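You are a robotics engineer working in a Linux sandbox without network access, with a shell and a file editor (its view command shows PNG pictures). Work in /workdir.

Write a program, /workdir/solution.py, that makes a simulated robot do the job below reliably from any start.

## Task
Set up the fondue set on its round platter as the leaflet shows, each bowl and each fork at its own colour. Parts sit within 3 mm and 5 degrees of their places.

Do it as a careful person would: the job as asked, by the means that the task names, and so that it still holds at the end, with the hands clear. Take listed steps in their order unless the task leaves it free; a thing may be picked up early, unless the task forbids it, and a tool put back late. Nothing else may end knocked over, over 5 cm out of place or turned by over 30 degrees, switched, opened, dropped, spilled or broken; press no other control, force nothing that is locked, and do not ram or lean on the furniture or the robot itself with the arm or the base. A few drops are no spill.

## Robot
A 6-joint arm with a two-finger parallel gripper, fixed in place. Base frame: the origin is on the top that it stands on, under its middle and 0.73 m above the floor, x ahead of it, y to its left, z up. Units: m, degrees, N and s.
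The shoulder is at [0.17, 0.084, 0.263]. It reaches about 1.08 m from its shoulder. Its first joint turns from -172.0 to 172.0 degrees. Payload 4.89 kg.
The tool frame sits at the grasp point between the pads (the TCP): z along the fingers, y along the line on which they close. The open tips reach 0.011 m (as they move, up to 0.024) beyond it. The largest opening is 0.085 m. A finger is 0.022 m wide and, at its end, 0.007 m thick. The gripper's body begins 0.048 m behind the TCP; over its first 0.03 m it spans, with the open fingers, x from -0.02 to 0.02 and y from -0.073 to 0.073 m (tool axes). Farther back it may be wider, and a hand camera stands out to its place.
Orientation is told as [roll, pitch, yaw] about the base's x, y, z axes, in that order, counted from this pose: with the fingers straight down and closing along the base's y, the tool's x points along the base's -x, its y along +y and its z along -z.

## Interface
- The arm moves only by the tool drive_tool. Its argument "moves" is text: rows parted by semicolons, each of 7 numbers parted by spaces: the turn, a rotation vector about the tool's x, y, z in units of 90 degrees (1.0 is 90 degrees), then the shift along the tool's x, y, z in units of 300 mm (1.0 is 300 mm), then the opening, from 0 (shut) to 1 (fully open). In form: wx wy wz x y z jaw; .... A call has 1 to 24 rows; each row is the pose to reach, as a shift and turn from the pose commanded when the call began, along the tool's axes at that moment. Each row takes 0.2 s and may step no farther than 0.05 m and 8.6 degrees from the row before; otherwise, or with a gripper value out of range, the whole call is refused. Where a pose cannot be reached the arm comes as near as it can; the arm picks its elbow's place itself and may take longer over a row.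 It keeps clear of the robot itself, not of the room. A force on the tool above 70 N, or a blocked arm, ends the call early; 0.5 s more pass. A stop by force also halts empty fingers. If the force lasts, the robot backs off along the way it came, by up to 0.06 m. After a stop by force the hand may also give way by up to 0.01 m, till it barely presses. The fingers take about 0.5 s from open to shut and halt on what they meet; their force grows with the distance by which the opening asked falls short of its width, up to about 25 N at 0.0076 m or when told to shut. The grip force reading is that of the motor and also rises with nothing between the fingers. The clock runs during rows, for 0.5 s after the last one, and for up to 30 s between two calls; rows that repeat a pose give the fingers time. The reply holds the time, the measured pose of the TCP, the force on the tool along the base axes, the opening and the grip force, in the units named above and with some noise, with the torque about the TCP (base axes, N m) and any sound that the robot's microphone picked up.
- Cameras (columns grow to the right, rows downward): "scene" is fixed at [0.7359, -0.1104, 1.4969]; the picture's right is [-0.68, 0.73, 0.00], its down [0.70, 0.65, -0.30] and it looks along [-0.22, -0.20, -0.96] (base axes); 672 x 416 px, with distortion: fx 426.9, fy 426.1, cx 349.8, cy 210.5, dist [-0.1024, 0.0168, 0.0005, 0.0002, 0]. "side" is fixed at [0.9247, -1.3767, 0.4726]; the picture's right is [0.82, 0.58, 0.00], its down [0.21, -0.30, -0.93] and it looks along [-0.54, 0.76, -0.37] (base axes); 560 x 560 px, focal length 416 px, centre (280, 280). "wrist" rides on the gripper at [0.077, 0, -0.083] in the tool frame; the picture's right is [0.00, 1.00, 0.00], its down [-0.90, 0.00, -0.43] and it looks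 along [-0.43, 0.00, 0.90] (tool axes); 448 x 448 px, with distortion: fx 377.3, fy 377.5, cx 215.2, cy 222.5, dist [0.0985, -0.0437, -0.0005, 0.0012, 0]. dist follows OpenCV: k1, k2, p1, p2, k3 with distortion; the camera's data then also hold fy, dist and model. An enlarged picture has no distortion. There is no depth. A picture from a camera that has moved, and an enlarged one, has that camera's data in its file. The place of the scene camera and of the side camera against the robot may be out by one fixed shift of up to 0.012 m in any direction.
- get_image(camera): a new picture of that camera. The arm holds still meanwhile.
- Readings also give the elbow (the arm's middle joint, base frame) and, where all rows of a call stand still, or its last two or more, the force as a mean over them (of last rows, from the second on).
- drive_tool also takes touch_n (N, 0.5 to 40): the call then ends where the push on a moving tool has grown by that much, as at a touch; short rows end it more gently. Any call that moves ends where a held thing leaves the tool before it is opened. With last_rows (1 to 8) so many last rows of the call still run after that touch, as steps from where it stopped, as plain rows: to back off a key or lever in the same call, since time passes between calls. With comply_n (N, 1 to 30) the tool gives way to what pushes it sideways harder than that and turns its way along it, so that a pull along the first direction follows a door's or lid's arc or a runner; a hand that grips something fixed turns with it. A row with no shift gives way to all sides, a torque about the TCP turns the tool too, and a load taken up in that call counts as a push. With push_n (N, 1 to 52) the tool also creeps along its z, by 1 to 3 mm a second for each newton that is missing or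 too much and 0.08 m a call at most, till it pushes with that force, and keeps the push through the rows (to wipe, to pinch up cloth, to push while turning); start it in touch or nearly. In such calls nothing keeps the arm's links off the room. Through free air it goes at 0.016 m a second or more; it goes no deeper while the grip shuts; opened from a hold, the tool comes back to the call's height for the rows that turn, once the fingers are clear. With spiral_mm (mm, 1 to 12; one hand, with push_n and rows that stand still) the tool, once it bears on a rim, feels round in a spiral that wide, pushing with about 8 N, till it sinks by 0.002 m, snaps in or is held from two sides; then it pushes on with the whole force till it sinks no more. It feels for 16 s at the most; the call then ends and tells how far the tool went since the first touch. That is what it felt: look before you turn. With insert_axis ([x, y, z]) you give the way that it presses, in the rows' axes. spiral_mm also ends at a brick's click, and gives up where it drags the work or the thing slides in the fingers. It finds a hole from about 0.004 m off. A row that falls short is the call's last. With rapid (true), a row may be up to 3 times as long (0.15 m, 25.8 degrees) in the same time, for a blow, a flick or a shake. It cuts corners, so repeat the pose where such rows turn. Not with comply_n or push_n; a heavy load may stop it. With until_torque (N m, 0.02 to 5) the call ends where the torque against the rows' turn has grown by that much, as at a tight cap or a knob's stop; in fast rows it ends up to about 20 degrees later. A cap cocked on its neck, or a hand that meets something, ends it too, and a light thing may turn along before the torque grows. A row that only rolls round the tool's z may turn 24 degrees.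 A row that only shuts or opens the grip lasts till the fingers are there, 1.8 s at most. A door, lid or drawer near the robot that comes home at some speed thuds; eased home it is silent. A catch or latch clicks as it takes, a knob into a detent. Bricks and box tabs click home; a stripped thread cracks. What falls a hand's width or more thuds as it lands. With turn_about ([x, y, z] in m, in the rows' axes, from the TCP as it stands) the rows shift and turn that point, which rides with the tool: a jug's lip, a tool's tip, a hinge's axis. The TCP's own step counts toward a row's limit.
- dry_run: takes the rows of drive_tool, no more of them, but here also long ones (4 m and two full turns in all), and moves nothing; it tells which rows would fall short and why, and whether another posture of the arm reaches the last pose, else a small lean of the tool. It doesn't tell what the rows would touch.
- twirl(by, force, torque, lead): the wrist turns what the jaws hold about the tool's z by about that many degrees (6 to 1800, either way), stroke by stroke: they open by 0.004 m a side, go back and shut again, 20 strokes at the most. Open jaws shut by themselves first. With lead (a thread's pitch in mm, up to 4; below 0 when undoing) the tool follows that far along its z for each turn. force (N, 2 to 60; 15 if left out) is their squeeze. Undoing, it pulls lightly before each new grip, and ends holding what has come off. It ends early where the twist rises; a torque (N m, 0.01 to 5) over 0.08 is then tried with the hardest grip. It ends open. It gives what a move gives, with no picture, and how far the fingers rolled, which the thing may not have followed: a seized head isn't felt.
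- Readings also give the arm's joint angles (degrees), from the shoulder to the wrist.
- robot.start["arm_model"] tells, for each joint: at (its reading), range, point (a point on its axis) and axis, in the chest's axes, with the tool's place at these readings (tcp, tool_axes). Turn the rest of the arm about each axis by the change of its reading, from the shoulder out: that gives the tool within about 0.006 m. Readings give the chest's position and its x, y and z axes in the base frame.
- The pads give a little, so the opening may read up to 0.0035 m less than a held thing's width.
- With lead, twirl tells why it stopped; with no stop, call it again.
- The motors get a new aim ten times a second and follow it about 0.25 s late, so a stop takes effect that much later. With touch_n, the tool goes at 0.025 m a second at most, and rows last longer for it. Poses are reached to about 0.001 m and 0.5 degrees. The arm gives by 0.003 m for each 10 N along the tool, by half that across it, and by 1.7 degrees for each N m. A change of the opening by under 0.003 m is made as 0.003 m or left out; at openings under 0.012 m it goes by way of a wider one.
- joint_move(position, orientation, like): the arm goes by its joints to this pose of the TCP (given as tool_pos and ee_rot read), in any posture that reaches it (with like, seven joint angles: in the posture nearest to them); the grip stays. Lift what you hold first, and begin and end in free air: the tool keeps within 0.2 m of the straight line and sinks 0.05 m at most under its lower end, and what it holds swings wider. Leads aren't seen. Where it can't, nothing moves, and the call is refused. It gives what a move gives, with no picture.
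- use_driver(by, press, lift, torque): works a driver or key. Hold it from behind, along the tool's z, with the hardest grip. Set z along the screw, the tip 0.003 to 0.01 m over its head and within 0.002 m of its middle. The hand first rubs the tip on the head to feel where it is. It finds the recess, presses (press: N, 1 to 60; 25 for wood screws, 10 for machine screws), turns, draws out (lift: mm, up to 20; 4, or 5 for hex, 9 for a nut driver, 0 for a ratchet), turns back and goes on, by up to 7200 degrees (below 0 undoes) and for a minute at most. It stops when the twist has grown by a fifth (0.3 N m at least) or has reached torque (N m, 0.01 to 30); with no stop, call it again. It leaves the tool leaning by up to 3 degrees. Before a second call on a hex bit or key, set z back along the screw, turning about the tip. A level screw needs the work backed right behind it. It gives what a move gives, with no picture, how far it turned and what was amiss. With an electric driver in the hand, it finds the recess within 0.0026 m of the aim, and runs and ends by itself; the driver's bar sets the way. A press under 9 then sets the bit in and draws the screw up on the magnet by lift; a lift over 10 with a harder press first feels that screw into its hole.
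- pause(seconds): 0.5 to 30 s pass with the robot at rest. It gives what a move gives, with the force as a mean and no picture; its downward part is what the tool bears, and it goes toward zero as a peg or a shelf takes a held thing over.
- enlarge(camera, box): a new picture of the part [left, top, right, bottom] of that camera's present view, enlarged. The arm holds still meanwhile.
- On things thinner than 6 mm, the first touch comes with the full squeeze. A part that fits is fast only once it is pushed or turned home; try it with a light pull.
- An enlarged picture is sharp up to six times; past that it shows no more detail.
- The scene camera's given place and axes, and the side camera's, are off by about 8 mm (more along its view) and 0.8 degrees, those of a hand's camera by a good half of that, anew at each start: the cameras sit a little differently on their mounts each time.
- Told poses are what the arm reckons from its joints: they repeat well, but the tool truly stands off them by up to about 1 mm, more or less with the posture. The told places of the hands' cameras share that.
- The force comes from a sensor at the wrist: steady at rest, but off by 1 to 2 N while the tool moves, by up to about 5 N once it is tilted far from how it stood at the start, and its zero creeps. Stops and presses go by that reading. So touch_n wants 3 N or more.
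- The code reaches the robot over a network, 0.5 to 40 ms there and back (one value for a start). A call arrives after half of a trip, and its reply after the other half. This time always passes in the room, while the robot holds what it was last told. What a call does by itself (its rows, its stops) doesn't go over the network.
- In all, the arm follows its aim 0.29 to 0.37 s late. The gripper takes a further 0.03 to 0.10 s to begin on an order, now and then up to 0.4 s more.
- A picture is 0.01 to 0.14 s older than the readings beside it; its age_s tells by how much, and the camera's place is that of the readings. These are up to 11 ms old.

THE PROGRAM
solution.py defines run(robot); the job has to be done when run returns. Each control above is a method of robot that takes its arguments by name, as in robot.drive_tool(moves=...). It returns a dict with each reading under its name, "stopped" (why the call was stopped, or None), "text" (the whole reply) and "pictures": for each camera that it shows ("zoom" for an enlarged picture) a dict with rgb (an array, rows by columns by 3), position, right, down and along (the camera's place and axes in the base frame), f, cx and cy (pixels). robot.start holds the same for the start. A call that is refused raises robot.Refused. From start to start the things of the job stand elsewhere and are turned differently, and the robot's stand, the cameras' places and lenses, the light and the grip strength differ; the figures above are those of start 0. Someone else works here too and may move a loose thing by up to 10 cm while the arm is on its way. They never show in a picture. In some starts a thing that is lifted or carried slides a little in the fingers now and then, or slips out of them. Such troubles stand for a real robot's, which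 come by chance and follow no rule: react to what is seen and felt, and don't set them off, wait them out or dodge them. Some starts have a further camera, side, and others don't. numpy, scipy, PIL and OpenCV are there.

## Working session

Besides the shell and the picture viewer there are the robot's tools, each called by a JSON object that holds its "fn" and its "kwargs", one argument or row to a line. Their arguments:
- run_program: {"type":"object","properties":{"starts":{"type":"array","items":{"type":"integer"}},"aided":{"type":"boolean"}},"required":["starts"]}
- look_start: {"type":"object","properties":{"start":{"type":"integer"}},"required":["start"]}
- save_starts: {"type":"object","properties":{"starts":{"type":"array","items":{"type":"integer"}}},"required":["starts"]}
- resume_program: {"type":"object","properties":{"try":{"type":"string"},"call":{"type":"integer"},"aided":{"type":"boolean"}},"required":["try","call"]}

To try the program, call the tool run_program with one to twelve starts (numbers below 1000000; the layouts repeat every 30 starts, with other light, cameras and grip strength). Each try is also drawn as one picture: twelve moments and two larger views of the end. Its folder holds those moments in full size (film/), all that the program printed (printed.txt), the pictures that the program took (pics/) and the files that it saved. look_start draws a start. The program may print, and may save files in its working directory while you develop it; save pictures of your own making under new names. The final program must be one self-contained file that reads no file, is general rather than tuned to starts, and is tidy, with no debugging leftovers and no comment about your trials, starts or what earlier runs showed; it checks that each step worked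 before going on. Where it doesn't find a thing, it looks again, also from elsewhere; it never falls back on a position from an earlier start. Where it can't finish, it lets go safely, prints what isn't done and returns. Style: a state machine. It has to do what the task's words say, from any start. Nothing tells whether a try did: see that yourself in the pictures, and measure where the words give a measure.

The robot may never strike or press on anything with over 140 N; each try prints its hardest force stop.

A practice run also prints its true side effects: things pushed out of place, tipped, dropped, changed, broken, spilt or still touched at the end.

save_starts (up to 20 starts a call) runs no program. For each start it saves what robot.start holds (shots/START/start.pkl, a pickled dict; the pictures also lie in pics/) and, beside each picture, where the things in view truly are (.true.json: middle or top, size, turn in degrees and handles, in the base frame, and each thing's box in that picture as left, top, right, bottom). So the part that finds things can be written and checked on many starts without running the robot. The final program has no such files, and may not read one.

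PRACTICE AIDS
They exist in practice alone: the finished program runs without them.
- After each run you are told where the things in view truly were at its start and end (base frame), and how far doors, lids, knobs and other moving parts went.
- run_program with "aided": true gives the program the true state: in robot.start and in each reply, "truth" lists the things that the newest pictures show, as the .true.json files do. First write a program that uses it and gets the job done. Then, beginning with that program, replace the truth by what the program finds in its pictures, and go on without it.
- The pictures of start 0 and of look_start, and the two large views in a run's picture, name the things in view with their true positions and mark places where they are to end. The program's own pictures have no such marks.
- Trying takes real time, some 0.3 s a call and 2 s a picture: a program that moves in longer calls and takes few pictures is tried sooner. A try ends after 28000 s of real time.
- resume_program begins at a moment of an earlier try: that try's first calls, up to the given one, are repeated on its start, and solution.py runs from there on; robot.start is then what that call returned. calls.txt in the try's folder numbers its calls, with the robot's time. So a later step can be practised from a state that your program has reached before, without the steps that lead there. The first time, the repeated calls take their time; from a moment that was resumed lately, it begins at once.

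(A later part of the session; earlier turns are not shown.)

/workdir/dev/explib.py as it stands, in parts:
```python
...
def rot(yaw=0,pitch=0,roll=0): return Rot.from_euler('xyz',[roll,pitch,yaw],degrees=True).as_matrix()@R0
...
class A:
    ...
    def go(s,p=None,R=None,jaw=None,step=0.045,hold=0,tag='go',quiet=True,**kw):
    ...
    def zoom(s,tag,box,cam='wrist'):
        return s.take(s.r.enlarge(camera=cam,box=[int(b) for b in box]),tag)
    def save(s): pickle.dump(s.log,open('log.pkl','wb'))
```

{"fn": "run_program", "kwargs": {
  "starts": [5],
  "aided": true
}}

```text
start 5: the program ran to its end; ended at 28 s after 27 calls; force stops 0; side effects: none; picture: runs/006_start5/film.png
truly, at the start (base frame, m): fondue platter middle [0.301, -0.483, 0.041], turned 86.0 degrees; spirit burner middle [0.531, -0.201, 0.015], turned 21.0 degrees; burner top middle [0.355, -0.263, 0.02], turned 90.0 degrees; iron pot stand middle [0.502, -0.759, 0.047], turned 40.0 degrees; fondue pot middle [0.167, -0.821, 0.051], turned 173.0 degrees; splash ring middle [0.432, -0.934, 0.022], turned 5.0 degrees; red sauce bowl middle [0.333, -0.109, 0.026], turned 179.0 degrees; red fondue fork middle [0.247, -0.17, 0.123], turned 90.0 degrees; yellow sauce bowl middle [0.443, -0.187, 0.026], turned 90.0 degrees; yellow fondue fork middle [0.246, -0.05, 0.123], turned 90.0 degrees; green sauce bowl middle [0.355, -0.035, 0.026], turned 90.0 degrees; green fondue fork middle [0.247, -0.25, 0.123], turned 90.0 degrees; blue sauce bowl middle [0.462, -0.019, 0.026], turned 73.0 degrees; blue fondue fork middle [0.247, -0.09, 0.123], turned 90.0 degrees; white sauce bowl middle [0.463, -0.109, 0.026], turned -82.0 degrees; white fondue fork middle [0.247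, -0.13, 0.123], turned 90.0 degrees
truly, at the end (base frame, m): fondue platter middle [0.301, -0.483, 0.041], turned 86.0 degrees; spirit burner middle [0.531, -0.201, 0.015], turned 21.0 degrees; burner top middle [0.359, -0.274, 0.02], turned 92.0 degrees; iron pot stand middle [0.502, -0.759, 0.047], turned 40.0 degrees; fondue pot middle [0.167, -0.821, 0.051], turned 173.0 degrees; splash ring middle [0.432, -0.934, 0.022], turned 5.0 degrees; red sauce bowl middle [0.331, -0.122, 0.026], turned -179.0 degrees; red fondue fork middle [0.248, -0.185, 0.123], turned 92.0 degrees; yellow sauce bowl middle [0.444, -0.195, 0.026], turned 92.0 degrees; yellow fondue fork middle [0.245, -0.07, 0.123], turned 92.0 degrees; green sauce bowl middle [0.35, -0.047, 0.026], turned 92.0 degrees; green fondue fork middle [0.251, -0.265, 0.123], turned 92.0 degrees; blue sauce bowl middle [0.456, -0.027, 0.026], turned 75.0 degrees; blue fondue fork middle [0.244, -0.105, 0.123], turned 92.0 degrees; white sauce bowl middle [0.461, -0.116, 0.026], turned -80.0 degrees; white fondue fork middle [0.247, -0.145, 0.123], turned 92.0 degrees
, 89.7, 112.8, -62.1] [0.1161, -0.1022, 0.6721]
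0.6076090335845947 ['stopped', 'text', 'taken', 'truth', 'pictures']
go t 9.9 err mm [-0.7  0.3  0.1] p [0.3003, -0.5164, 0.357] rot [0.1, 25.5, -90.1] F [0.5, 0.4, -0.6] T [0.01, 0.06, 0.03] gap 0.0851 0.0 stop None [] 2.0s
[-80.5, 23.7, 0.0, 71.4, 69.9, 85.8, 8.6] [0.0949, -0.167, 0.652]
0.4438624382019043 ['stopped', 'text', 'taken', 'truth', 'pictures']
go t 13.3 err mm [ 0.9 -0.3  0.5] p [0.2682, -0.4833, 0.3574] rot [-0.1, 25.5, -179.7] F [0.2, 0.4, 1.0] T [-0.06, 0.09, -0.06] gap 0.0851 0.2 stop None [] 3.9s
[-93.6, 0.0, 0.0, 106.1, 104.1, 64.6, 85.7] [0.067, -0.0011, 0.6881]
0.6271443367004395 ['stopped', 'text', 'taken', 'truth', 'pictures']
go t 15.2 err mm [-0.8 -0.2 -0.9] p [0.417, -0.4832, 0.2838] rot [-0.1, -4.5, 179.8] F [-0.3, -0.3, 0.2] T [0.03, -0.03, 0.0] gap 0.0851 0.0 stop None [] 1.4s
[-64.8, 18.0, 0.0, 92.8, 108.8, 94.0, 115.5] [0.1222, -0.1159, 0.667]
0.46592283248901367 ['stopped', 'text', 'taken', 'truth', 'pictures']
go t 18.0 err mm [ 0.  -0.   0.7] p [0.3594, -0.3819, 0.2854] rot [-0.1, -5.0, -119.9] F [0.0, -0.2, 0.0] T [0.04, 0.0, -0.01] gap 0.0851 0.0 stop None [] 1.6s
[-65.8, 0.6, 0.0, 114.6, 118.0, 94.0, 54.0] [0.0678, -0.0011, 0.6881]
0.46788859367370605 ['stopped', 'text', 'taken', 'truth', 'pictures']
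go t 20.6 err mm [ 0.4  0.1 -0.7] p [0.255, -0.4025, 0.2931] rot [0.4, 0.6, -60.1] F [0.1, 0.1, 0.1] T [-0.01, 0.02, -0.01] gap 0.0851 0.1 stop None [] 1.6s
[-81.7, -4.4, 0.0, 116.9, 111.8, 89.8, -21.6] [0.0621, 0.0332, 0.6869]
0.6045451164245605 ['stopped', 'text', 'taken', 'truth', 'pictures']
go t 23.3 err mm [ 0.  -0.2 -0.1] p [0.2082, -0.4832, 0.2937] rot [0.2, 0.6, 0.0] F [0.0, 0.4, -0.3] T [-0.05, 0.03, 0.0] gap 0.0851 0.0 stop None [] 1.6s
[-88.0, 3.7, 0.0, 109.0, 112.5, 90.6, -88.0] [0.0682, -0.0271, 0.6868]
0.5602374076843262 ['stopped', 'text', 'taken', 'truth', 'pictures']
go t 25.9 err mm [-0.3 -0.3 -0. ] p [0.2543, -0.5637, 0.2938] rot [-0.4, 0.7, 60.0] F [-0.5, 0.2, 0.1] T [-0.04, -0.06, -0.01] gap 0.0851 0.1 stop None [] 1.6s
[-83.9, 15.1, 0.0, 95.6, 111.6, 90.1, -143.9] [0.0789, -0.1101, 0.6731]
0.7056188583374023 ['stopped', 'text', 'taken', 'truth', 'pictures']
go t 27.8 err mm [-0.5  1.   1.4] p [0.3174, -0.4528, 0.2383] rot [0.2, 25.6, 60.0] F [-0.1, -0.2, 0.6] T [0.04, -0.02, -0.01] gap 0.0851 0.0 stop None [] 1.2s
[-65.8, 8.5, 0.0, 121.8, 145.8, 110.6, -128.6] [0.0921, -0.0553, 0.683]
0.5179340839385986 ['stopped', 'text', 'taken', 'truth', 'pictures']
```

View /workdir/runs/006_start5/film.png

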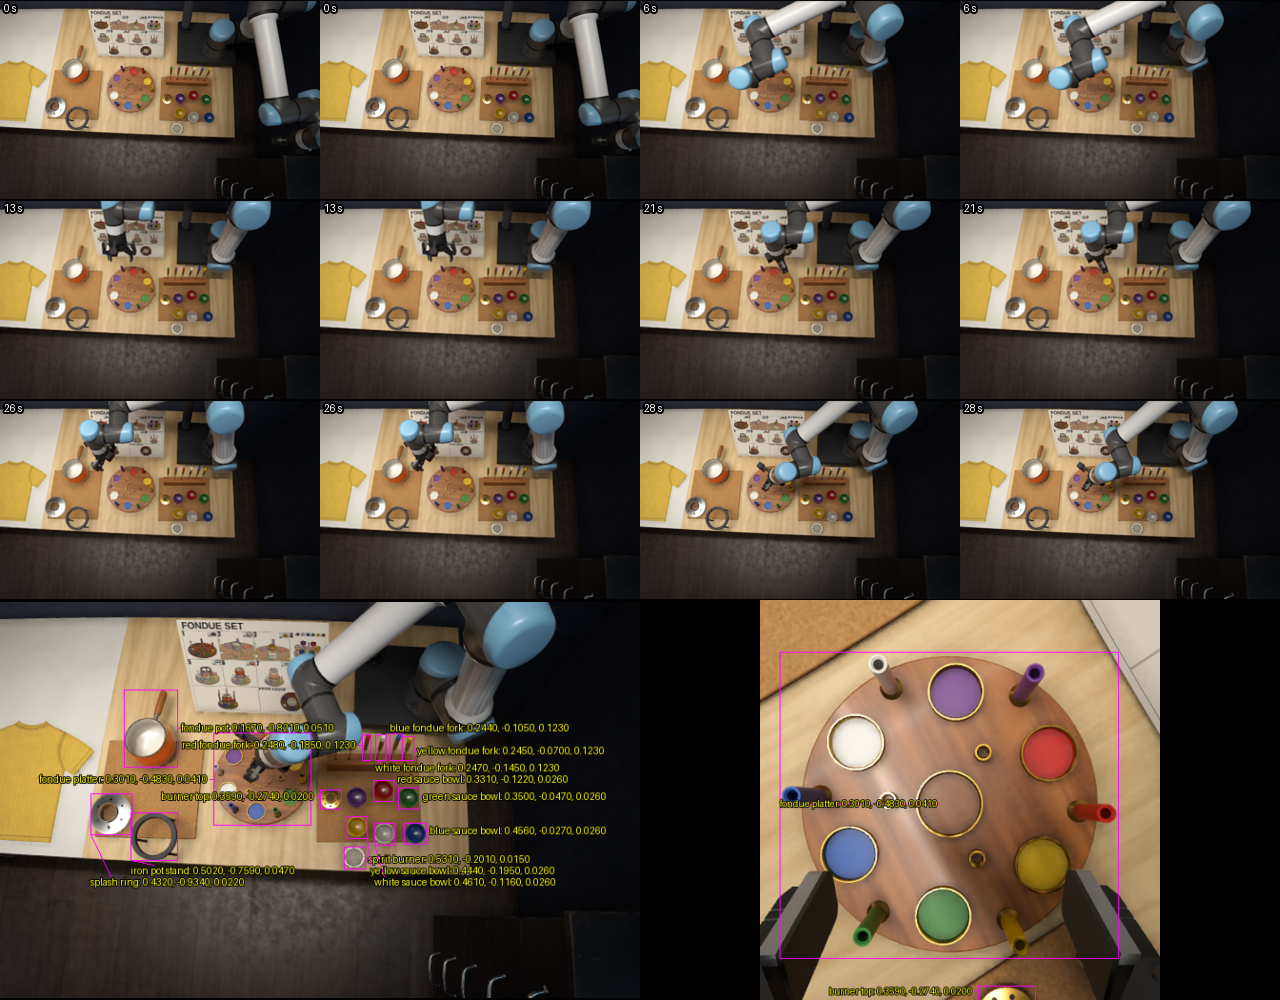

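```bash
cd /workdir; head -c 3500 runs/006_start5/printed.txt; python3 -c "
import pickle
L=pickle.load(open('runs/006_start5/log.pkl','rb'))
for tag,r in L:
    T={t['name']:t['centre'] for t in r.get('truth',[])}
    print(tag,r.get('time_s'),r.get('taken'),r.get('tool_pos'),r.get('force'),T.get('green fondue fork'),T.get('burner top'),len(T))
"
```

```text
[{'name': 'fondue platter', 'centre': [0.301, -0.483, 0.041], 'size': [0.29, 0.29, 0.082], 'yaw': 86.0, 'tilt': 0, 'foot_top_z': [0.0, 0.082]}, {'name': 'spirit burner', 'centre': [0.531, -0.201, 0.015], 'size': [0.058, 0.058, 0.03], 'yaw': 21.0, 'tilt': 0, 'foot_top_z': [0.0, 0.03]}]
go t 2.9 err mm [-0.2  0.6 -0.3] p [0.4998, 0.0006, 0.4197] rot [0.0, 0.0, 0.0] F [-0.1, 0.1, -0.5] T [0.0, 0.0, 0.0] gap 0.0851 0.1 stop None [] 1.8s
time_s: 2.9
tool_pos: [0.4998, 0.0006, 0.4197]
ee_rot: [0.0, 0.0, 0.0]
force: [-0.1, 0.1, -0.5]
torque: [0.0, 0.0, 0.0]
finger_gap: 0.0851
gripper_force: 0.1
joint angles: [-17.7, -9.9, 0.0, 102.8, 93.0, 90.0, -17.6]
elbow: [-0.007, 0.0288, 0.6821]
joints allow a turn about the tool's z of: [190.0, -150.0]
chest position: [-0.0001, 0.0002, 0.2632]
chest axes: [[1.0, 0.0, 0.0], [0.0, 1.0, 0.0], [0.0, 0.0, 1.0]]
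go t 6.3 err mm [-0.3  0.  -0.4] p [0.3344, -0.483, 0.3565] rot [0.0, 25.5, 0.0] F [0.4, -0.2, -0.9] T [0.05, 0.11, 0.0] gap 0.0851 0.0 stop None [] 2.2s
[-64.5, 15.9, 0.0, 85.4, 89.7, 112.8, -62.1] [0.1161, -0.1022, 0.6721]
0.6076090335845947 ['stopped', 'text', 'taken', 'truth', 'pictures']
go t 9.9 err mm [-0.7  0.3  0.1] p [0.3003, -0.5164, 0.357] rot [0.1, 25.5, -90.1] F [0.5, 0.4, -0.6] T [0.01, 0.06, 0.03] gap 0.0851 0.0 stop None [] 2.0s
[-80.5, 23.7, 0.0, 71.4, 69.9, 85.8, 8.6] [0.0949, -0.167, 0.652]
0.4438624382019043 ['stopped', 'text', 'taken', 'truth', 'pictures']
go t 13.3 err mm [ 0.9 -0.3  0.5] p [0.2682, -0.4833, 0.3574] rot [-0.1, 25.5, -179.7] F [0.2, 0.4, 1.0] T [-0.06, 0.09, -0.06] gap 0.0851 0.2 stop None [] 3.9s
[-93.6, 0.0, 0.0, 106.1, 104.1, 64.6, 85.7] [0.067, -0.0011, 0.6881]
0.6271443367004395 ['stopped', 'text', 'taken', 'truth', 'pictures']
go t 15.2 err mm [-0.8 -0.2 -0.9] p [0.417, -0.4832, 0.2838] rot [-0.1, -4.5, 179.8] F [-0.3, -0.3, 0.2] T [0.03, -0.03, 0.0] gap 0.0851 0.0 stop None [] 1.4s
[-64.8, 18.0, 0.0, 92.8, 108.8, 94.0, 115.5] [0.1222, -0.1159, 0.667]
0.46592283248901367 ['stopped', 'text', 'taken', 'truth', 'pictures']
go t 18.0 err mm [ 0.  -0.   0.7] p [0.3594, -0.3819, 0.2854] rot [-0.1, -5.0, -119.9] F [0.0, -0.2, 0.0] T [0.04, 0.0, -0.01] gap 0.0851 0.0 stop None [] 1.6s
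[-65.8, 0.6, 0.0, 114.6, 118.0, 94.0, 54.0] [0.0678, -0.0011, 0.6881]
0.46788859367370605 ['stopped', 'text', 'taken', 'truth', 'pictures']
go t 20.6 err mm [ 0.4  0.1 -0.7] p [0.255, -0.4025, 0.2931] rot [0.4, 0.6, -60.1] F [0.1, 0.1, 0.1] T [-0.01, 0.02, -0.01] gap 0.0851 0.1 stop None [] 1.6s
[-81.7, -4.4, 0.0, 116.9, 111.8, 89.8, -21.6] [0.0621, 0.0332, 0.6869]
0.6045451164245605 ['stopped', 'text', 'taken', 'truth', 'pictures']
go t 23.3 err mm [ 0.  -0.2 -0.1] p [0.2082, -0.4832, 0.2937] rot [0.2, 0.6, 0.0] F [0.0, 0.4, -0.3] T [-0.05, 0.03, 0.0] gap 0.0851 0.0 stop None [] 1.6s
[-88.0, 3.7, 0.0, 109.0, 112.5, 90.6, -88.0] [0.0682, -0.0271, 0.6868]
0.5602374076843262 ['stopped', 'text', 'taken', 'truth', 'pictures']
go t 25.9 err mm [-0.3 -0.3 -0. ] p [0.2543, -0.5637, 0.2938] rot [-0.4, 0.7, 60.0] F [-0.5, 0.2, 0.1] T [-0.04, -0.06, -0.01] gap 0.0851 0.1 stop None [] 1.6s
[-83.9, 15.1, 0.0, 95.6, 111.6, 90.1, -143.9] [0.0789, -0.1101, 0.6731]
0.7056188583374023 ['stopped', 'text', 'taken', 'truth', 'pictures']
go t 27.8 err mm [-0.5  1.   1.4] p [0.3174, -0.4528, 0.2383] rot [0.2, 25.6, 60.0] F [-0.1, -0.2, 0.6] T [0.04, -0.02, -0.01] gap 0.0851 0.0 stop None [] 1.2s
[-65.8, 8.5, 0.0, 121.8, 145.8, 110.6, -128.6] [0.0921, -0.0553, 0.683]
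0.5179340839385986 ['stopped', 'text', 'tstart 0.0 None [0.6131, 0.2438, 0.345] [0.0, 0.0, 0.0] [0.247, -0.25, 0.123] [0.355, -0.263, 0.02] 16
go 2.9 None [0.4998, 0.0006, 0.4197] [-0.1, 0.1, -0.5] [0.247, -0.25, 0.123] [0.355, -0.263, 0.02] 16
go 6.3 None [0.3344, -0.483, 0.3565] [0.4, -0.2, -0.9] [0.247, -0.25, 0.123] [0.355, -0.263, 0.02] 16
plat0_0 None  None None [0.247, -0.25, 0.123] [0.355, -0.263, 0.02] 16
platz0_0 None None None None [0.247, -0.25, 0.123] [0.355, -0.263, 0.02] 16
platz0_1 None None None None [0.247, -0.25, 0.123] [0.355, -0.263, 0.02] 16
platz0_2 None None None None [0.247, -0.25, 0.123] [0.355, -0.263, 0.02] 16
platz0_3 None None None None [0.247, -0.25, 0.123] [0.355, -0.263, 0.02] 16
go 9.9 None [0.3003, -0.5164, 0.357] [0.5, 0.4, -0.6] [0.247, -0.25, 0.123] [0.355, -0.263, 0.02] 16
plat-90_0 None  None None [0.247, -0.25, 0.123] [0.355, -0.263, 0.02] 16
go 13.3 None [0.2682, -0.4833, 0.3574] [0.2, 0.4, 1.0] [0.252, -0.265, 0.123] [0.359, -0.274, 0.02] 16
plat-180_0 None  None None [0.252, -0.265, 0.123] [0.359, -0.274, 0.02] 16
go 15.2 None [0.417, -0.4832, 0.2838] [-0.3, -0.3, 0.2] [0.251, -0.265, 0.123] [0.359, -0.274, 0.02] 16
plat-180_30 None  None None [0.251, -0.265, 0.123] [0.359, -0.274, 0.02] 16
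platz-180_0 None None None None [0.251, -0.265, 0.123] [0.359, -0.274, 0.02] 16
platz-180_1 None None None None [0.251, -0.265, 0.123] [0.359, -0.274, 0.02] 16
platz-180_2 None None None None [0.251, -0.265, 0.123] [0.359, -0.274, 0.02] 16
platz-180_3 None None None None [0.251, -0.265, 0.123] [0.359, -0.274, 0.02] 16
go 18.0 None [0.3594, -0.3819, 0.2854] [0.0, -0.2, 0.0] [0.251, -0.265, 0.123] [0.359, -0.274, 0.02] 16
plat-120_30 None  None None [0.251, -0.265, 0.123] [0.359, -0.274, 0.02] 16
go 20.6 None [0.255, -0.4025, 0.2931] [0.1, 0.1, 0.1] [0.251, -0.265, 0.123] [0.359, -0.274, 0.02] 16
plat-60_25 None  None None [0.251, -0.265, 0.123] [0.359, -0.274, 0.02] 16
go 23.3 None [0.2082, -0.4832, 0.2937] [0.0, 0.4, -0.3] [0.251, -0.265, 0.123] [0.359, -0.274, 0.02] 16
plat0_25 None  None None [0.251, -0.265, 0.123] [0.359, -0.274, 0.02] 16
go 25.9 None [0.2543, -0.5637, 0.2938] [-0.5, 0.2, 0.1] [0.251, -0.265, 0.123] [0.359, -0.274, 0.02] 16
plat60_25 None  None None [0.251, -0.265, 0.123] [0.359, -0.274, 0.02] 16
go 27.8 None [0.3174, -0.4528, 0.2383] [-0.1, -0.2, 0.6] [0.251, -0.265, 0.123] [0.359, -0.274, 0.02] 16
plat60_0 None  None None [0.251, -0.265, 0.123] [0.359, -0.274, 0.02] 16
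```

```bash
cd /workdir; ls runs/006_start5/film; python3 -c "
import pickle,json,numpy as np,cv2,glob
for s in range(30):
    d=pickle.load(open(f'shots/{s}/start.pkl','rb'))
    t={}
    for f in glob.glob(f'shots/{s}/pics/*.true.json'):
        for x in json.load(open(f))['things']: t[x['name']]=x
    y=t['yellow fondue fork']['centre']; g=t['green fondue fork']['centre']; p=t['fondue pot']
    a=np.radians(p['yaw']); c=np.array(p['centre'][:2]); 
    def j1(q): 
        v=np.array(q)-[.06,0]; return np.degrees(np.arctan2(v[1],v[0])-np.arcsin(.134/np.hypot(*v)))
    pl=t['fondue platter']['centre']
    print(s,d['arm_model']['point'][0],'Y',y[:2],'G',g[:2],'ang %.0f r %.3f'%(np.degrees(np.arctan2(y[1],y[0]-.06)),np.hypot(y[1],y[0]-.06)),'pot',p['centre'],p['yaw'],'j1 %.0f'%j1(c),'plat j1 %.0f, near side %.0f'%(j1(pl[:2]),j1([pl[0]-.11,pl[1]])))
d='runs/006_start5/film/'
fs=sorted(glob.glob(d+'*'))
ims=[cv2.imread(fs[i]) for i in (2,4,6,8)]
print(ims[0].shape)
cv2.imwrite('tmp/a.png',np.vstack([np.hstack(ims[:2]),np.hstack(ims[2:])]))
"
```

```text
00_0s.png
01_0s.png
02_6s.png
03_6s.png
04_13s.png
05_13s.png
06_21s.png
07_21s.png
08_26s.png
09_26s.png
10_28s.png
11_28s.png
0 [0.06, 0.0, 0.0] Y [0.247, -0.05] G [0.247, -0.25] ang -15 r 0.194 pot [0.181, -0.881, 0.049] -97.0 j1 -91 plat j1 -79, near side -92
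1 [0.06, 0.0, 0.0] Y [0.194, -0.047] G [0.19, -0.247] ang -19 r 0.142 pot [0.111, -0.835, 0.05] 166.0 j1 -96 plat j1 -81, near side -95
2 [0.06, 0.0, 0.0] Y [0.199, -0.05] G [0.2, -0.25] ang -20 r 0.148 pot [0.135, -0.859, 0.05] 118.0 j1 -94 plat j1 -83, near side -96
3 [0.06, 0.0, 0.0] Y [0.237, -0.045] G [0.234, -0.245] ang -14 r 0.183 pot [0.187, -0.886, 0.051] -174.0 j1 -90 plat j1 -75, near side -88
4 [0.06, 0.0, 0.0] Y [0.247, -0.05] G [0.247, -0.25] ang -15 r 0.194 pot [0.188, -0.797, 0.051] 179.0 j1 -90 plat j1 -78, near side -91
5 [0.06, 0.0, 0.0] Y [0.246, -0.05] G [0.247, -0.25] ang -15 r 0.193 pot [0.167, -0.821, 0.051] 173.0 j1 -92 plat j1 -78, near side -90
6 [0.06, 0.0, 0.0] Y [0.2, -0.05] G [0.2, -0.25] ang -20 r 0.149 pot [0.157, -0.851, 0.05] 113.0 j1 -92 plat j1 -83, near side -97
7 [0.06, 0.0, 0.0] Y [0.2, -0.05] G [0.2, -0.25] ang -20 r 0.149 pot [0.214, -0.813, 0.05] 91.0 j1 -89 plat j1 -81, near side -94
8 [0.06, 0.0, 0.0] Y [0.2, -0.05] G [0.2, -0.25] ang -20 r 0.149 pot [0.171, -0.867, 0.05] -99.0 j1 -92 plat j1 -84, near side -97
9 [0.06, 0.0, 0.0] Y [0.247, 0.0] G [0.247, -0.2] ang 0 r 0.187 pot [0.207, -0.824, 0.051] -111.0 j1 -89 plat j1 -76, near side -89
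10 [0.06, 0.0, 0.0] Y [0.247, -0.05] G [0.247, -0.25] ang -15 r 0.194 pot [0.213, -0.85, 0.051] -79.0 j1 -89 plat j1 -77, near side -90
11 [0.06, 0.0, 0.0] Y [0.247, -0.05] G [0.247, -0.25] ang -15 r 0.194 pot [0.232, -0.845, 0.051] -106.0 j1 -87 plat j1 -75, near side -88
12 [0.06, 0.0, 0.0] Y [0.2, -0.05] G [0.2, -0.25] ang -20 r 0.149 pot [0.166, -0.782, 0.05] -87.0 j1 -92 plat j1 -81, near side -94
13 [0.06, 0.0, 0.0] Y [0.247, -0.05] G [0.247, -0.25] ang -15 r 0.194 pot [0.224, -0.868, 0.051] -78.0 j1 -88 plat j1 -78, near side -91
14 [0.06, 0.0, 0.0] Y [0.25, -0.05] G [0.25, -0.25] ang -15 r 0.196 pot [0.21, -0.878, 0.051] 115.0 j1 -89 plat j1 -77, near side -89
15 [0.06, 0.0, 0.0] Y [0.236, -0.052] G [0.244, -0.252] ang -16 r 0.184 pot [0.207, -0.805, 0.051] 180.0 j1 -89 plat j1 -79, near side -92
16 [0.06, 0.0, 0.0] Y [0.246, -0.05] G [0.247, -0.25] ang -15 r 0.193 pot [0.171, -0.89, 0.051] -156.0 j1 -91 plat j1 -78, near side -90
17 [0.06, 0.0, 0.0] Y [0.25, 0.0] G [0.25, -0.2] ang 0 r 0.190 pot [0.142, -0.74, 0.042] -174.0 j1 -94 plat j1 -75, near side -89
18 [0.06, 0.0, 0.0] Y [0.247, -0.05] G [0.247, -0.25] ang -15 r 0.194 pot [0.211, -0.874, 0.051] 105.0 j1 -89 plat j1 -79, near side -92
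19 [0.06, 0.0, 0.0] Y [0.247, -0.05] G [0.247, -0.25] ang -15 r 0.194 pot [0.262, -0.812, 0.051] 97.0 j1 -85 plat j1 -78, near side -91
20 [0.06, 0.0, 0.0] Y [0.2, -0.05] G [0.2, -0.25] ang -20 r 0.149 pot [0.186, -0.868, 0.05] 177.0 j1 -91 plat j1 -84, near side -97
21 [0.06, 0.0, 0.0] Y [0.247, -0.05] G [0.247, -0.25] ang -15 r 0.194 pot [0.252, -0.806, 0.051] -89.0 j1 -86 plat j1 -79, near side -91
22 [0.06, 0.0, 0.0] Y [0.247, -0.05] G [0.247, -0.25] ang -15 r 0.194 pot [0.169, -0.856, 0.051] -116.0 j1 -92 plat j1 -79, near side -92
23 [0.06, 0.0, 0.0] Y [0.247, -0.05] G [0.247, -0.25] ang -15 r 0.194 pot [0.278, -0.816, 0.051] 94.0 j1 -84 plat j1 -75, near side -88
24 [0.06, 0.0, 0.0] Y [0.2, -0.05] G [0.2, -0.25] ang -20 r 0.149 pot [0.122, -0.829, 0.05] 180.0 j1 -95 plat j1 -83, near side -96
25 [0.06, 0.0, 0.0] Y [0.247, -0.05] G [0.247, -0.25] ang -15 r 0.194 pot [0.215, -0.874, 0.052] -3.0 j1 -89 plat j1 -78, near side -91
26 [0.06, 0.0, 0.0] Y [0.25, -0.05] G [0.25, -0.25] ang -15 r 0.196 pot [0.184, -0.86, 0.051] -167.0 j1 -91 plat j1 -78, near side -91
27 [0.06, 0.0, 0.0] Y [0.247, 0.0] G [0.247, -0.2] ang 0 r 0.187 pot [0.202, -0.774, 0.052] -16.0 j1 -89 plat j1 -77, near side -91
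28 [0.06, 0.0, 0.0] Y [0.247, -0.05] G [0.247, -0.25] ang -15 r 0.194 pot [0.265, -0.8, 0.051] 92.0 j1 -85 plat j1 -79, near side -91
29 [0.06, 0.0, 0.0] Y [0.25, -0.05] G [0.25, -0.25] ang -15 r 0.196 pot [0.227, -0.862, 0.051] 84.0 j1 -88 plat j1 -79, near side -92
(400, 640, 3)
```

View /workdir/tmp/a.png

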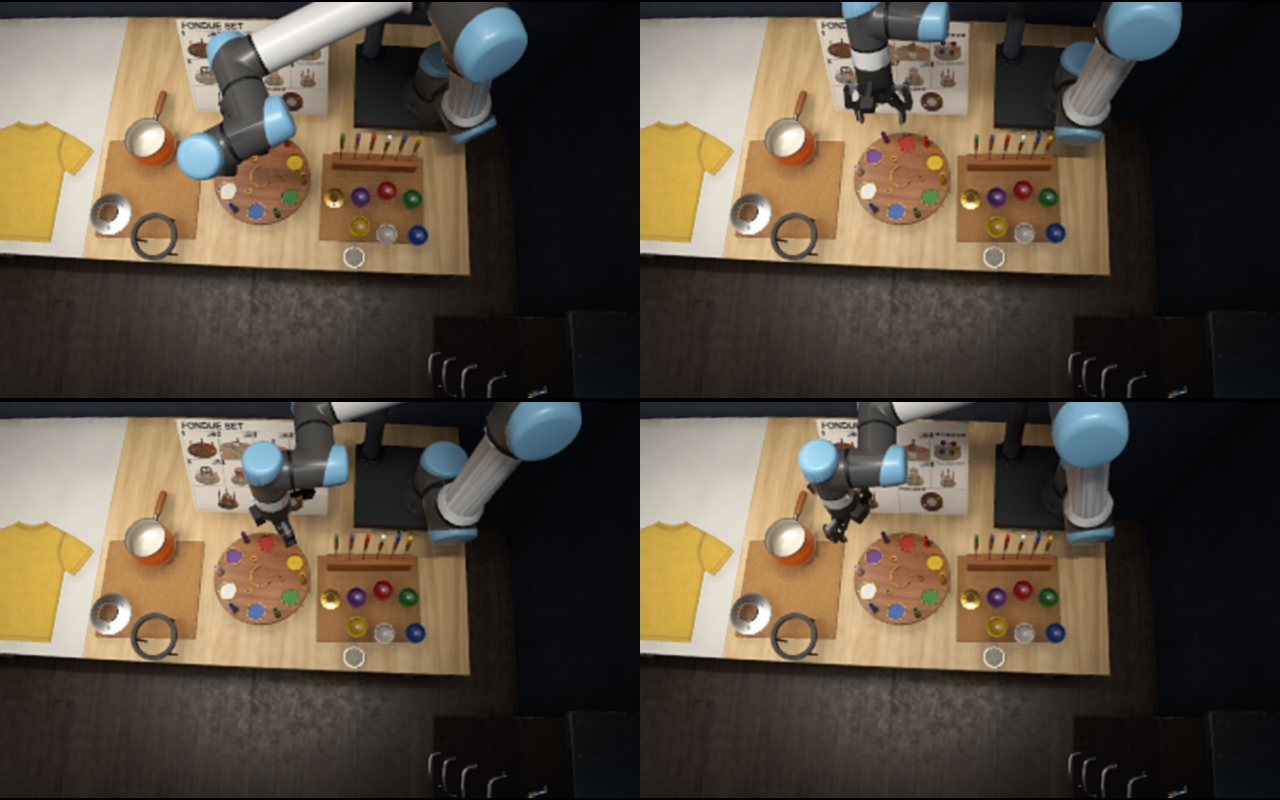

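```bash
cd /workdir; cat dev/explib.py > solution.py; cat >> solution.py <<'E'
def run(robot):
    a=A(robot)
    def forks(r): return {t['name'][0]:(t['centre'][:2],t['tilt']) for t in r['truth'] if 'fork' in t['name']}
    F0=forks(robot.start); print(F0['y'])
    a.go([a.p[0],a.p[1],0.45])
    r_,z=(0.83,0.40) if abs(F0['y'][0][0]-0.2)<0.002 else (0.5,0.40)
    out=[]
    prev=F0
    for j in np.arange(-62,-101,-1.5):
        u=np.radians(j)
        a.go(np.array([0.06,0,z])+r_*np.array([np.cos(u),np.sin(u),0])+0.134*np.array([-np.sin(u),np.cos(u),0]),rot(-30))
        F=forks(a.last)
        ch={k:v for k,v in F.items() if v!=prev.get(k)}
        prev=F
        if ch: out.append(f"{a.last['joint angles'][:2]} Y{F['y']} B{F['b'][0]} G{F['g'][0]}")
        if len(out)>=6: break
    print('\n'.join(out))
    a.zoom('s',(200,120,400,280),'side')
    a.save()
E
```

```text
(no output)
```

{"fn": "run_program", "kwargs": {
  "starts": [1,8,9,5],
  "aided": true
}}

```text
start 1: the program ran to its end; ended at 17 s after 18 calls; force stops 0; side effects: fon fork yellow is still touched; picture: runs/007_start1/film.png
truly, at the start (base frame, m): fondue platter middle [0.266, -0.47, 0.041], turned 90.0 degrees; spirit burner middle [0.385, -0.264, 0.023], turned 89.0 degrees; burner top middle [0.298, -0.263, 0.02], turned 89.0 degrees; iron pot stand middle [0.457, -0.727, 0.049], turned -102.0 degrees; fondue pot middle [0.111, -0.835, 0.05], turned 166.0 degrees; splash ring middle [0.369, -0.926, 0.022], turned 71.0 degrees; red sauce bowl middle [0.3, -0.111, 0.026], turned 89.0 degrees; red fondue fork middle [0.192, -0.167, 0.123], turned 89.0 degrees; yellow sauce bowl middle [0.387, -0.188, 0.026], turned 89.0 degrees; yellow fondue fork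 middle [0.194, -0.047, 0.123], turned 89.0 degrees; green sauce bowl middle [0.267, -0.017, 0.026], turned -152.0 degrees; green fondue fork middle [0.19, -0.247, 0.123], turned 89.0 degrees; blue sauce bowl middle [0.417, -0.02, 0.026], turned -137.0 degrees; blue fondue fork middle [0.193, -0.087, 0.123], turned 89.0 degrees; white sauce bowl middle [0.388, -0.112, 0.026], turned 89.0 degrees; white fondue fork middle [0.192, -0.127, 0.123], turned 89.0 degrees
truly, at the end (base frame, m): fondue platter middle [0.266, -0.47, 0.041], turned 90.0 degrees; spirit burner middle [0.386, -0.268, 0.023], turned 91.0 degrees; burner top middle [0.298, -0.27, 0.02], turned 91.0 degrees; iron pot stand middle [0.457, -0.727, 0.049], turned -102.0 degrees; fondue pot middle [0.111, -0.835, 0.05], turned 166.0 degrees; splash ring middle [0.369, -0.926, 0.022], turned 71.0 degrees; red sauce bowl middle [0.295, -0.118, 0.026], turned 91.0 degrees; red fondue fork middle [0.189, -0.179, 0.123], turned 91.0 degrees; yellow sauce bowl middle [0.385, -0.192, 0.026], turned 91.0 degrees; yellow fondue fork middle [0.186, -0.063, 0.123], turned 91.0 degrees; green sauce bowl middle [0.259, -0.026, 0.026], turned -151.0 degrees; green fondue fork middle [0.191, -0.262, 0.123], turned 91.0 degrees; blue sauce bowl middle [0.409, -0.023, 0.026], turned -135.0 degrees; blue fondue fork middle [0.187, -0.101, 0.123], turned 91.0 degrees; white sauce bowl middle [0.383, -0.116, 0.026], turned 91.0 degrees; white fondue fork middle [0.188, -0.136, 0.123], turned 91.0 degrees
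([0.194, -0.047], 0)
[-75.6, 1.4] Y([0.193, -0.05], 2) B[0.194, -0.087] G[0.191, -0.247]
[-77.0, 1.4] Y([0.193, -0.052], 3) B[0.193, -0.087] G[0.191, -0.247]
[-80.0, 1.5] Y([0.192, -0.054], 3) B[0.193, -0.088] G[0.191, -0.248]
[-81.4, 1.5] Y([0.19, -0.057], 3) B[0.191, -0.093] G[0.191, -0.252]
[-83.1, 1.3] Y([0.188, -0.061], 3) B[0.188, -0.098] G[0.191, -0.259]
[-84.4, 1.6] Y([0.186, -0.063], 3) B[0.187, -0.101] G[0.191, -0.262]

start 8: the program ran to its end; ended at 17 s after 16 calls; force stops 0; side effects: fon fork yellow is still touched; picture: runs/007_start8/film.png
truly, at the start (base frame, m): fondue platter middle [0.248, -0.483, 0.041], turned 92.0 degrees; spirit burner middle [0.395, -0.264, 0.023], turned 90.0 degrees; burner top middle [0.482, -0.186, 0.012], turned -5.0 degrees; iron pot stand middle [0.35, -0.756, 0.052], turned 95.0 degrees; fondue pot middle [0.171, -0.867, 0.05], turned -99.0 degrees; splash ring middle [0.394, -0.922, 0.022], turned 132.0 degrees; red sauce bowl middle [0.307, -0.112, 0.026], turned 90.0 degrees; red fondue fork middle [0.2, -0.17, 0.123], turned 90.0 degrees; yellow sauce bowl middle [0.395, -0.188, 0.026], turned 90.0 degrees; yellow fondue fork middle [0.2, -0.05, 0.123], turned 90.0 degrees; green sauce bowl middle [0.307, -0.036, 0.026], turned 90.0 degrees; green fondue fork middle [0.2, -0.25, 0.123], turned 90.0 degrees; blue sauce bowl middle [0.406, -0.018, 0.026], turned -167.0 degrees; blue fondue fork middle [0.2, -0.09, 0.123], turned 90.0 degrees; white sauce bowl middle [0.395, -0.112, 0.026], turned 90.0 degrees; white fondue fork middle [0.2, -0.13, 0.123], turned 90.0 degrees
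truly, at the end (base frame, m): fondue platter middle [0.248, -0.483, 0.041], turned 92.0 degrees; spirit burner middle [0.395, -0.273, 0.023], turned 92.0 degrees; burner top middle [0.482, -0.186, 0.012], turned -5.0 degrees; iron pot stand middle [0.35, -0.756, 0.052], turned 95.0 degrees; fondue pot middle [0.171, -0.867, 0.05], turned -99.0 degrees; splash ring middle [0.394, -0.922, 0.022], turned 132.0 degrees; red sauce bowl middle [0.301, -0.124, 0.026], turned 92.0 degrees; red fondue fork middle [0.197, -0.191, 0.123], turned 92.0 degrees; yellow sauce bowl middle [0.392, -0.197, 0.026], turned 92.0 degrees; yellow fondue fork middle [0.19, -0.073, 0.123], turned 92.0 degrees; green sauce bowl middle [0.299, -0.048, 0.026], turned 92.0 degrees; green fondue fork middle [0.198, -0.265, 0.123], turned 92.0 degrees; blue sauce bowl middle [0.397, -0.027, 0.026], turned -166.0 degrees; blue fondue fork middle [0.193, -0.106, 0.123], turned 92.0 degrees; white sauce bowl middle [0.389, -0.121, 0.026], turned 92.0 degrees; white fondue fork middle [0.194, -0.149, 0.123], turned 92.0 degrees
([0.2, -0.05], 0)
go t 13.1 err mm [32. 19. -1.] p [0.4295, -0.751, 0.399] rot [-0.4, -0.2, -30.0] F [-0.6, -0.2, 0.3] T [0.04, -0.09, 0.0] gap 0.0853 0.1 stop stopped in row 1: the arm was blocked (upper arm on something outside); the commanded pose is now the measured one [] 1.1s
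[-69.6, 59.3] Y([0.199, -0.055], 3) B[0.2, -0.09] G[0.2, -0.25]
[-73.0, 61.8] Y([0.198, -0.058], 3) B[0.2, -0.094] G[0.2, -0.253]
[-75.7, 62.0] Y([0.196, -0.062], 3) B[0.198, -0.094] G[0.199, -0.254]
[-77.8, 62.0] Y([0.194, -0.067], 3) B[0.196, -0.1] G[0.199, -0.259]
[-79.3, 62.0] Y([0.192, -0.07], 3) B[0.194, -0.102] G[0.199, -0.262]
[-80.8, 61.6] Y([0.19, -0.073], 3) B[0.193, -0.106] G[0.198, -0.265]

start 9: the program ran to its end; ended at 11 s after 12 calls; force stops 0; side effects: fon fork yellow is still touched; picture: runs/007_start9/film.png
truly, at the start (base frame, m): fondue platter middle [0.308, -0.43, 0.041], turned 95.0 degrees; spirit burner middle [0.443, -0.213, 0.023], turned 90.0 degrees; burner top middle [0.355, -0.213, 0.02], turned 90.0 degrees; iron pot stand middle [0.42, -0.698, 0.052], turned 91.0 degrees; fondue pot middle [0.207, -0.824, 0.051], turned -111.0 degrees; splash ring middle [0.474, -0.874, 0.022], turned -93.0 degrees; red sauce bowl middle [0.355, -0.061, 0.026], turned 90.0 degrees; red fondue fork middle [0.247, -0.12, 0.123], turned 90.0 degrees; yellow sauce bowl middle [0.443, -0.137, 0.026], turned 90.0 degrees; yellow fondue fork middle [0.247, 0.0, 0.123], turned 90.0 degrees; green sauce bowl middle [0.355, 0.015, 0.026], turned 90.0 degrees; green fondue fork middle [0.247, -0.2, 0.123], turned 90.0 degrees; blue sauce bowl middle [0.458, 0.039, 0.026], turned -100.0 degrees; blue fondue fork middle [0.247, -0.04, 0.123], turned 90.0 degrees; white sauce bowl middle [0.547, -0.101, 0.018], turned 140.0 degrees; white fondue fork middle [0.247, -0.08, 0.123], turned 90.0 degrees
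truly, at the end (base frame, m): fondue platter middle [0.308, -0.43, 0.041], turned 95.0 degrees; spirit burner middle [0.448, -0.222, 0.023], turned 92.0 degrees; burner top middle [0.36, -0.224, 0.02], turned 92.0 degrees; iron pot stand middle [0.42, -0.698, 0.052], turned 91.0 degrees; fondue pot middle [0.207, -0.824, 0.051], turned -111.0 degrees; splash ring middle [0.474, -0.874, 0.022], turned -93.0 degrees; red sauce bowl middle [0.356, -0.072, 0.026], turned 92.0 degrees; red fondue fork middle [0.25, -0.137, 0.123], turned 92.0 degrees; yellow sauce bowl middle [0.446, -0.146, 0.026], turned 92.0 degrees; yellow fondue fork middle [0.249, -0.019, 0.123], turned 92.0 degrees; green sauce bowl middle [0.353, 0.004, 0.026], turned 92.0 degrees; green fondue fork middle [0.252, -0.217, 0.123], turned 92.0 degrees; blue sauce bowl middle [0.456, 0.03, 0.026], turned -98.0 degrees; blue fondue fork middle [0.248, -0.056, 0.123], turned 92.0 degrees; white sauce bowl middle [0.547, -0.101, 0.018], turned 140.0 degrees; white fondue fork middle [0.249, -0.096, 0.123], turned 92.0 degrees
([0.247, 0.0], 0)
[-66.5, 1.4] Y([0.248, 0.0], 0) B[0.248, -0.04] G[0.248, -0.2]
[-68.0, 1.5] Y([0.248, -0.005], 3) B[0.248, -0.04] G[0.248, -0.2]
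[-71.1, 1.5] Y([0.248, -0.008], 3) B[0.248, -0.045] G[0.249, -0.205]
[-72.5, 1.4] Y([0.248, -0.011], 3) B[0.248, -0.049] G[0.249, -0.209]
[-74.1, 1.5] Y([0.249, -0.015], 3) B[0.248, -0.052] G[0.25, -0.213]
[-75.5, 1.2] Y([0.249, -0.019], 3) B[0.248, -0.056] G[0.252, -0.217]

start 5: the program ran to its end; ended at 23 s after 22 calls; force stops 0; side effects: fon fork yellow is still touched; picture: runs/007_start5/film.png
truly, at the start (base frame, m): fondue platter middle [0.301, -0.483, 0.041], turned 86.0 degrees; spirit burner middle [0.531, -0.201, 0.015], turned 21.0 degrees; burner top middle [0.355, -0.263, 0.02], turned 90.0 degrees; iron pot stand middle [0.502, -0.759, 0.047], turned 40.0 degrees; fondue pot middle [0.167, -0.821, 0.051], turned 173.0 degrees; splash ring middle [0.432, -0.934, 0.022], turned 5.0 degrees; red sauce bowl middle [0.333, -0.109, 0.026], turned 179.0 degrees; red fondue fork middle [0.247, -0.17, 0.123], turned 90.0 degrees; yellow sauce bowl middle [0.443, -0.187, 0.026], turned 90.0 degrees; yellow fondue fork middle [0.246, -0.05, 0.123], turned 90.0 degrees; green sauce bowl middle [0.355, -0.035, 0.026], turned 90.0 degrees; green fondue fork middle [0.247, -0.25, 0.123], turned 90.0 degrees; blue sauce bowl middle [0.462, -0.019, 0.026], turned 73.0 degrees; blue fondue fork middle [0.247, -0.09, 0.123], turned 90.0 degrees; white sauce bowl middle [0.463, -0.109, 0.026], turned -82.0 degrees; white fondue fork middle [0.247, -0.13, 0.123], turned 90.0 degrees
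truly, at the end (base frame, m): fondue platter middle [0.301, -0.483, 0.041], turned 86.0 degrees; spirit burner middle [0.531, -0.201, 0.015], turned 21.0 degrees; burner top middle [0.357, -0.271, 0.02], turned 92.0 degrees; iron pot stand middle [0.502, -0.759, 0.047], turned 40.0 degrees; fondue pot middle [0.167, -0.821, 0.051], turned 173.0 degrees; splash ring middle [0.432, -0.934, 0.022], turned 5.0 degrees; red sauce bowl middle [0.33, -0.118, 0.026], turned -179.0 degrees; red fondue fork middle [0.247, -0.183, 0.123], turned 92.0 degrees; yellow sauce bowl middle [0.443, -0.193, 0.026], turned 92.0 degrees; yellow fondue fork middle [0.243, -0.066, 0.123], turned 92.0 degrees; green sauce bowl middle [0.35, -0.043, 0.026], turned 92.0 degrees; green fondue fork middle [0.25, -0.263, 0.123], turned 92.0 degrees; blue sauce bowl middle [0.457, -0.024, 0.026], turned 75.0 degrees; blue fondue fork middle [0.244, -0.102, 0.123], turned 92.0 degrees; white sauce bowl middle [0.46, -0.114, 0.026], turned -81.0 degrees; white fondue fork middle [0.246, -0.143, 0.123], turned 92.0 degrees
([0.246, -0.05], 1)
[-83.0, 1.5] Y([0.246, -0.051], 1) B[0.247, -0.09] G[0.248, -0.25]
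[-84.5, 1.5] Y([0.246, -0.054], 3) B[0.247, -0.09] G[0.248, -0.25]
[-86.1, 1.5] Y([0.246, -0.055], 3) B[0.247, -0.09] G[0.248, -0.25]
[-87.5, 1.5] Y([0.245, -0.057], 3) B[0.246, -0.092] G[0.248, -0.253]
[-88.8, 1.5] Y([0.245, -0.06], 3) B[0.245, -0.096] G[0.249, -0.253]
[-90.7, 1.3] Y([0.243, -0.066], 3) B[0.244, -0.102] G[0.25, -0.263]
```

```bash
cd /workdir
python3 -c "
import cv2,numpy as np,glob
ims=[cv2.imread(f'runs/007_start{s}/pics/001_zoom.png') for s in (5,8)]
cv2.imwrite('tmp/a.png',np.hstack(ims))
import pickle
L=pickle.load(open('runs/006_start5/log.pkl','rb'))
P={t:list(r['pictures'].values())[0]['rgb'][...,::-1] for t,r in L if t.startswith('plat')}
cv2.imwrite('tmp/b.png',np.vstack([np.hstack([P['plat0_0'],P['plat-180_30'],P['platz0_0'],P['platz0_1']]),np.hstack([P['platz-180_0'],P['platz-180_1'],P['platz-180_2'],P['platz-180_3']])]))
"
```

```text
[ WARN:0@0.007] global loadsave.cpp:275 findDecoder imread_('runs/007_start5/pics/001_zoom.png'): can't open/read file: check file path/integrity
[ WARN:0@0.007] global loadsave.cpp:275 findDecoder imread_('runs/007_start8/pics/001_zoom.png'): can't open/read file: check file path/integrity
Traceback (most recent call last):
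  File "<string>", line 4, in <module>
    cv2.imwrite('tmp/a.png',np.hstack(ims))
    ~~~~~~~~~~~^^^^^^^^^^^^^^^^^^^^^^^^^^^^
cv2.error: OpenCV(4.12.0) :-1: error: (-5:Bad argument) in function 'imwrite'
> Overload resolution failed:
>  - img data type = object is not supported
>  - Expected Ptr<cv::UMat> for argument 'img'
```

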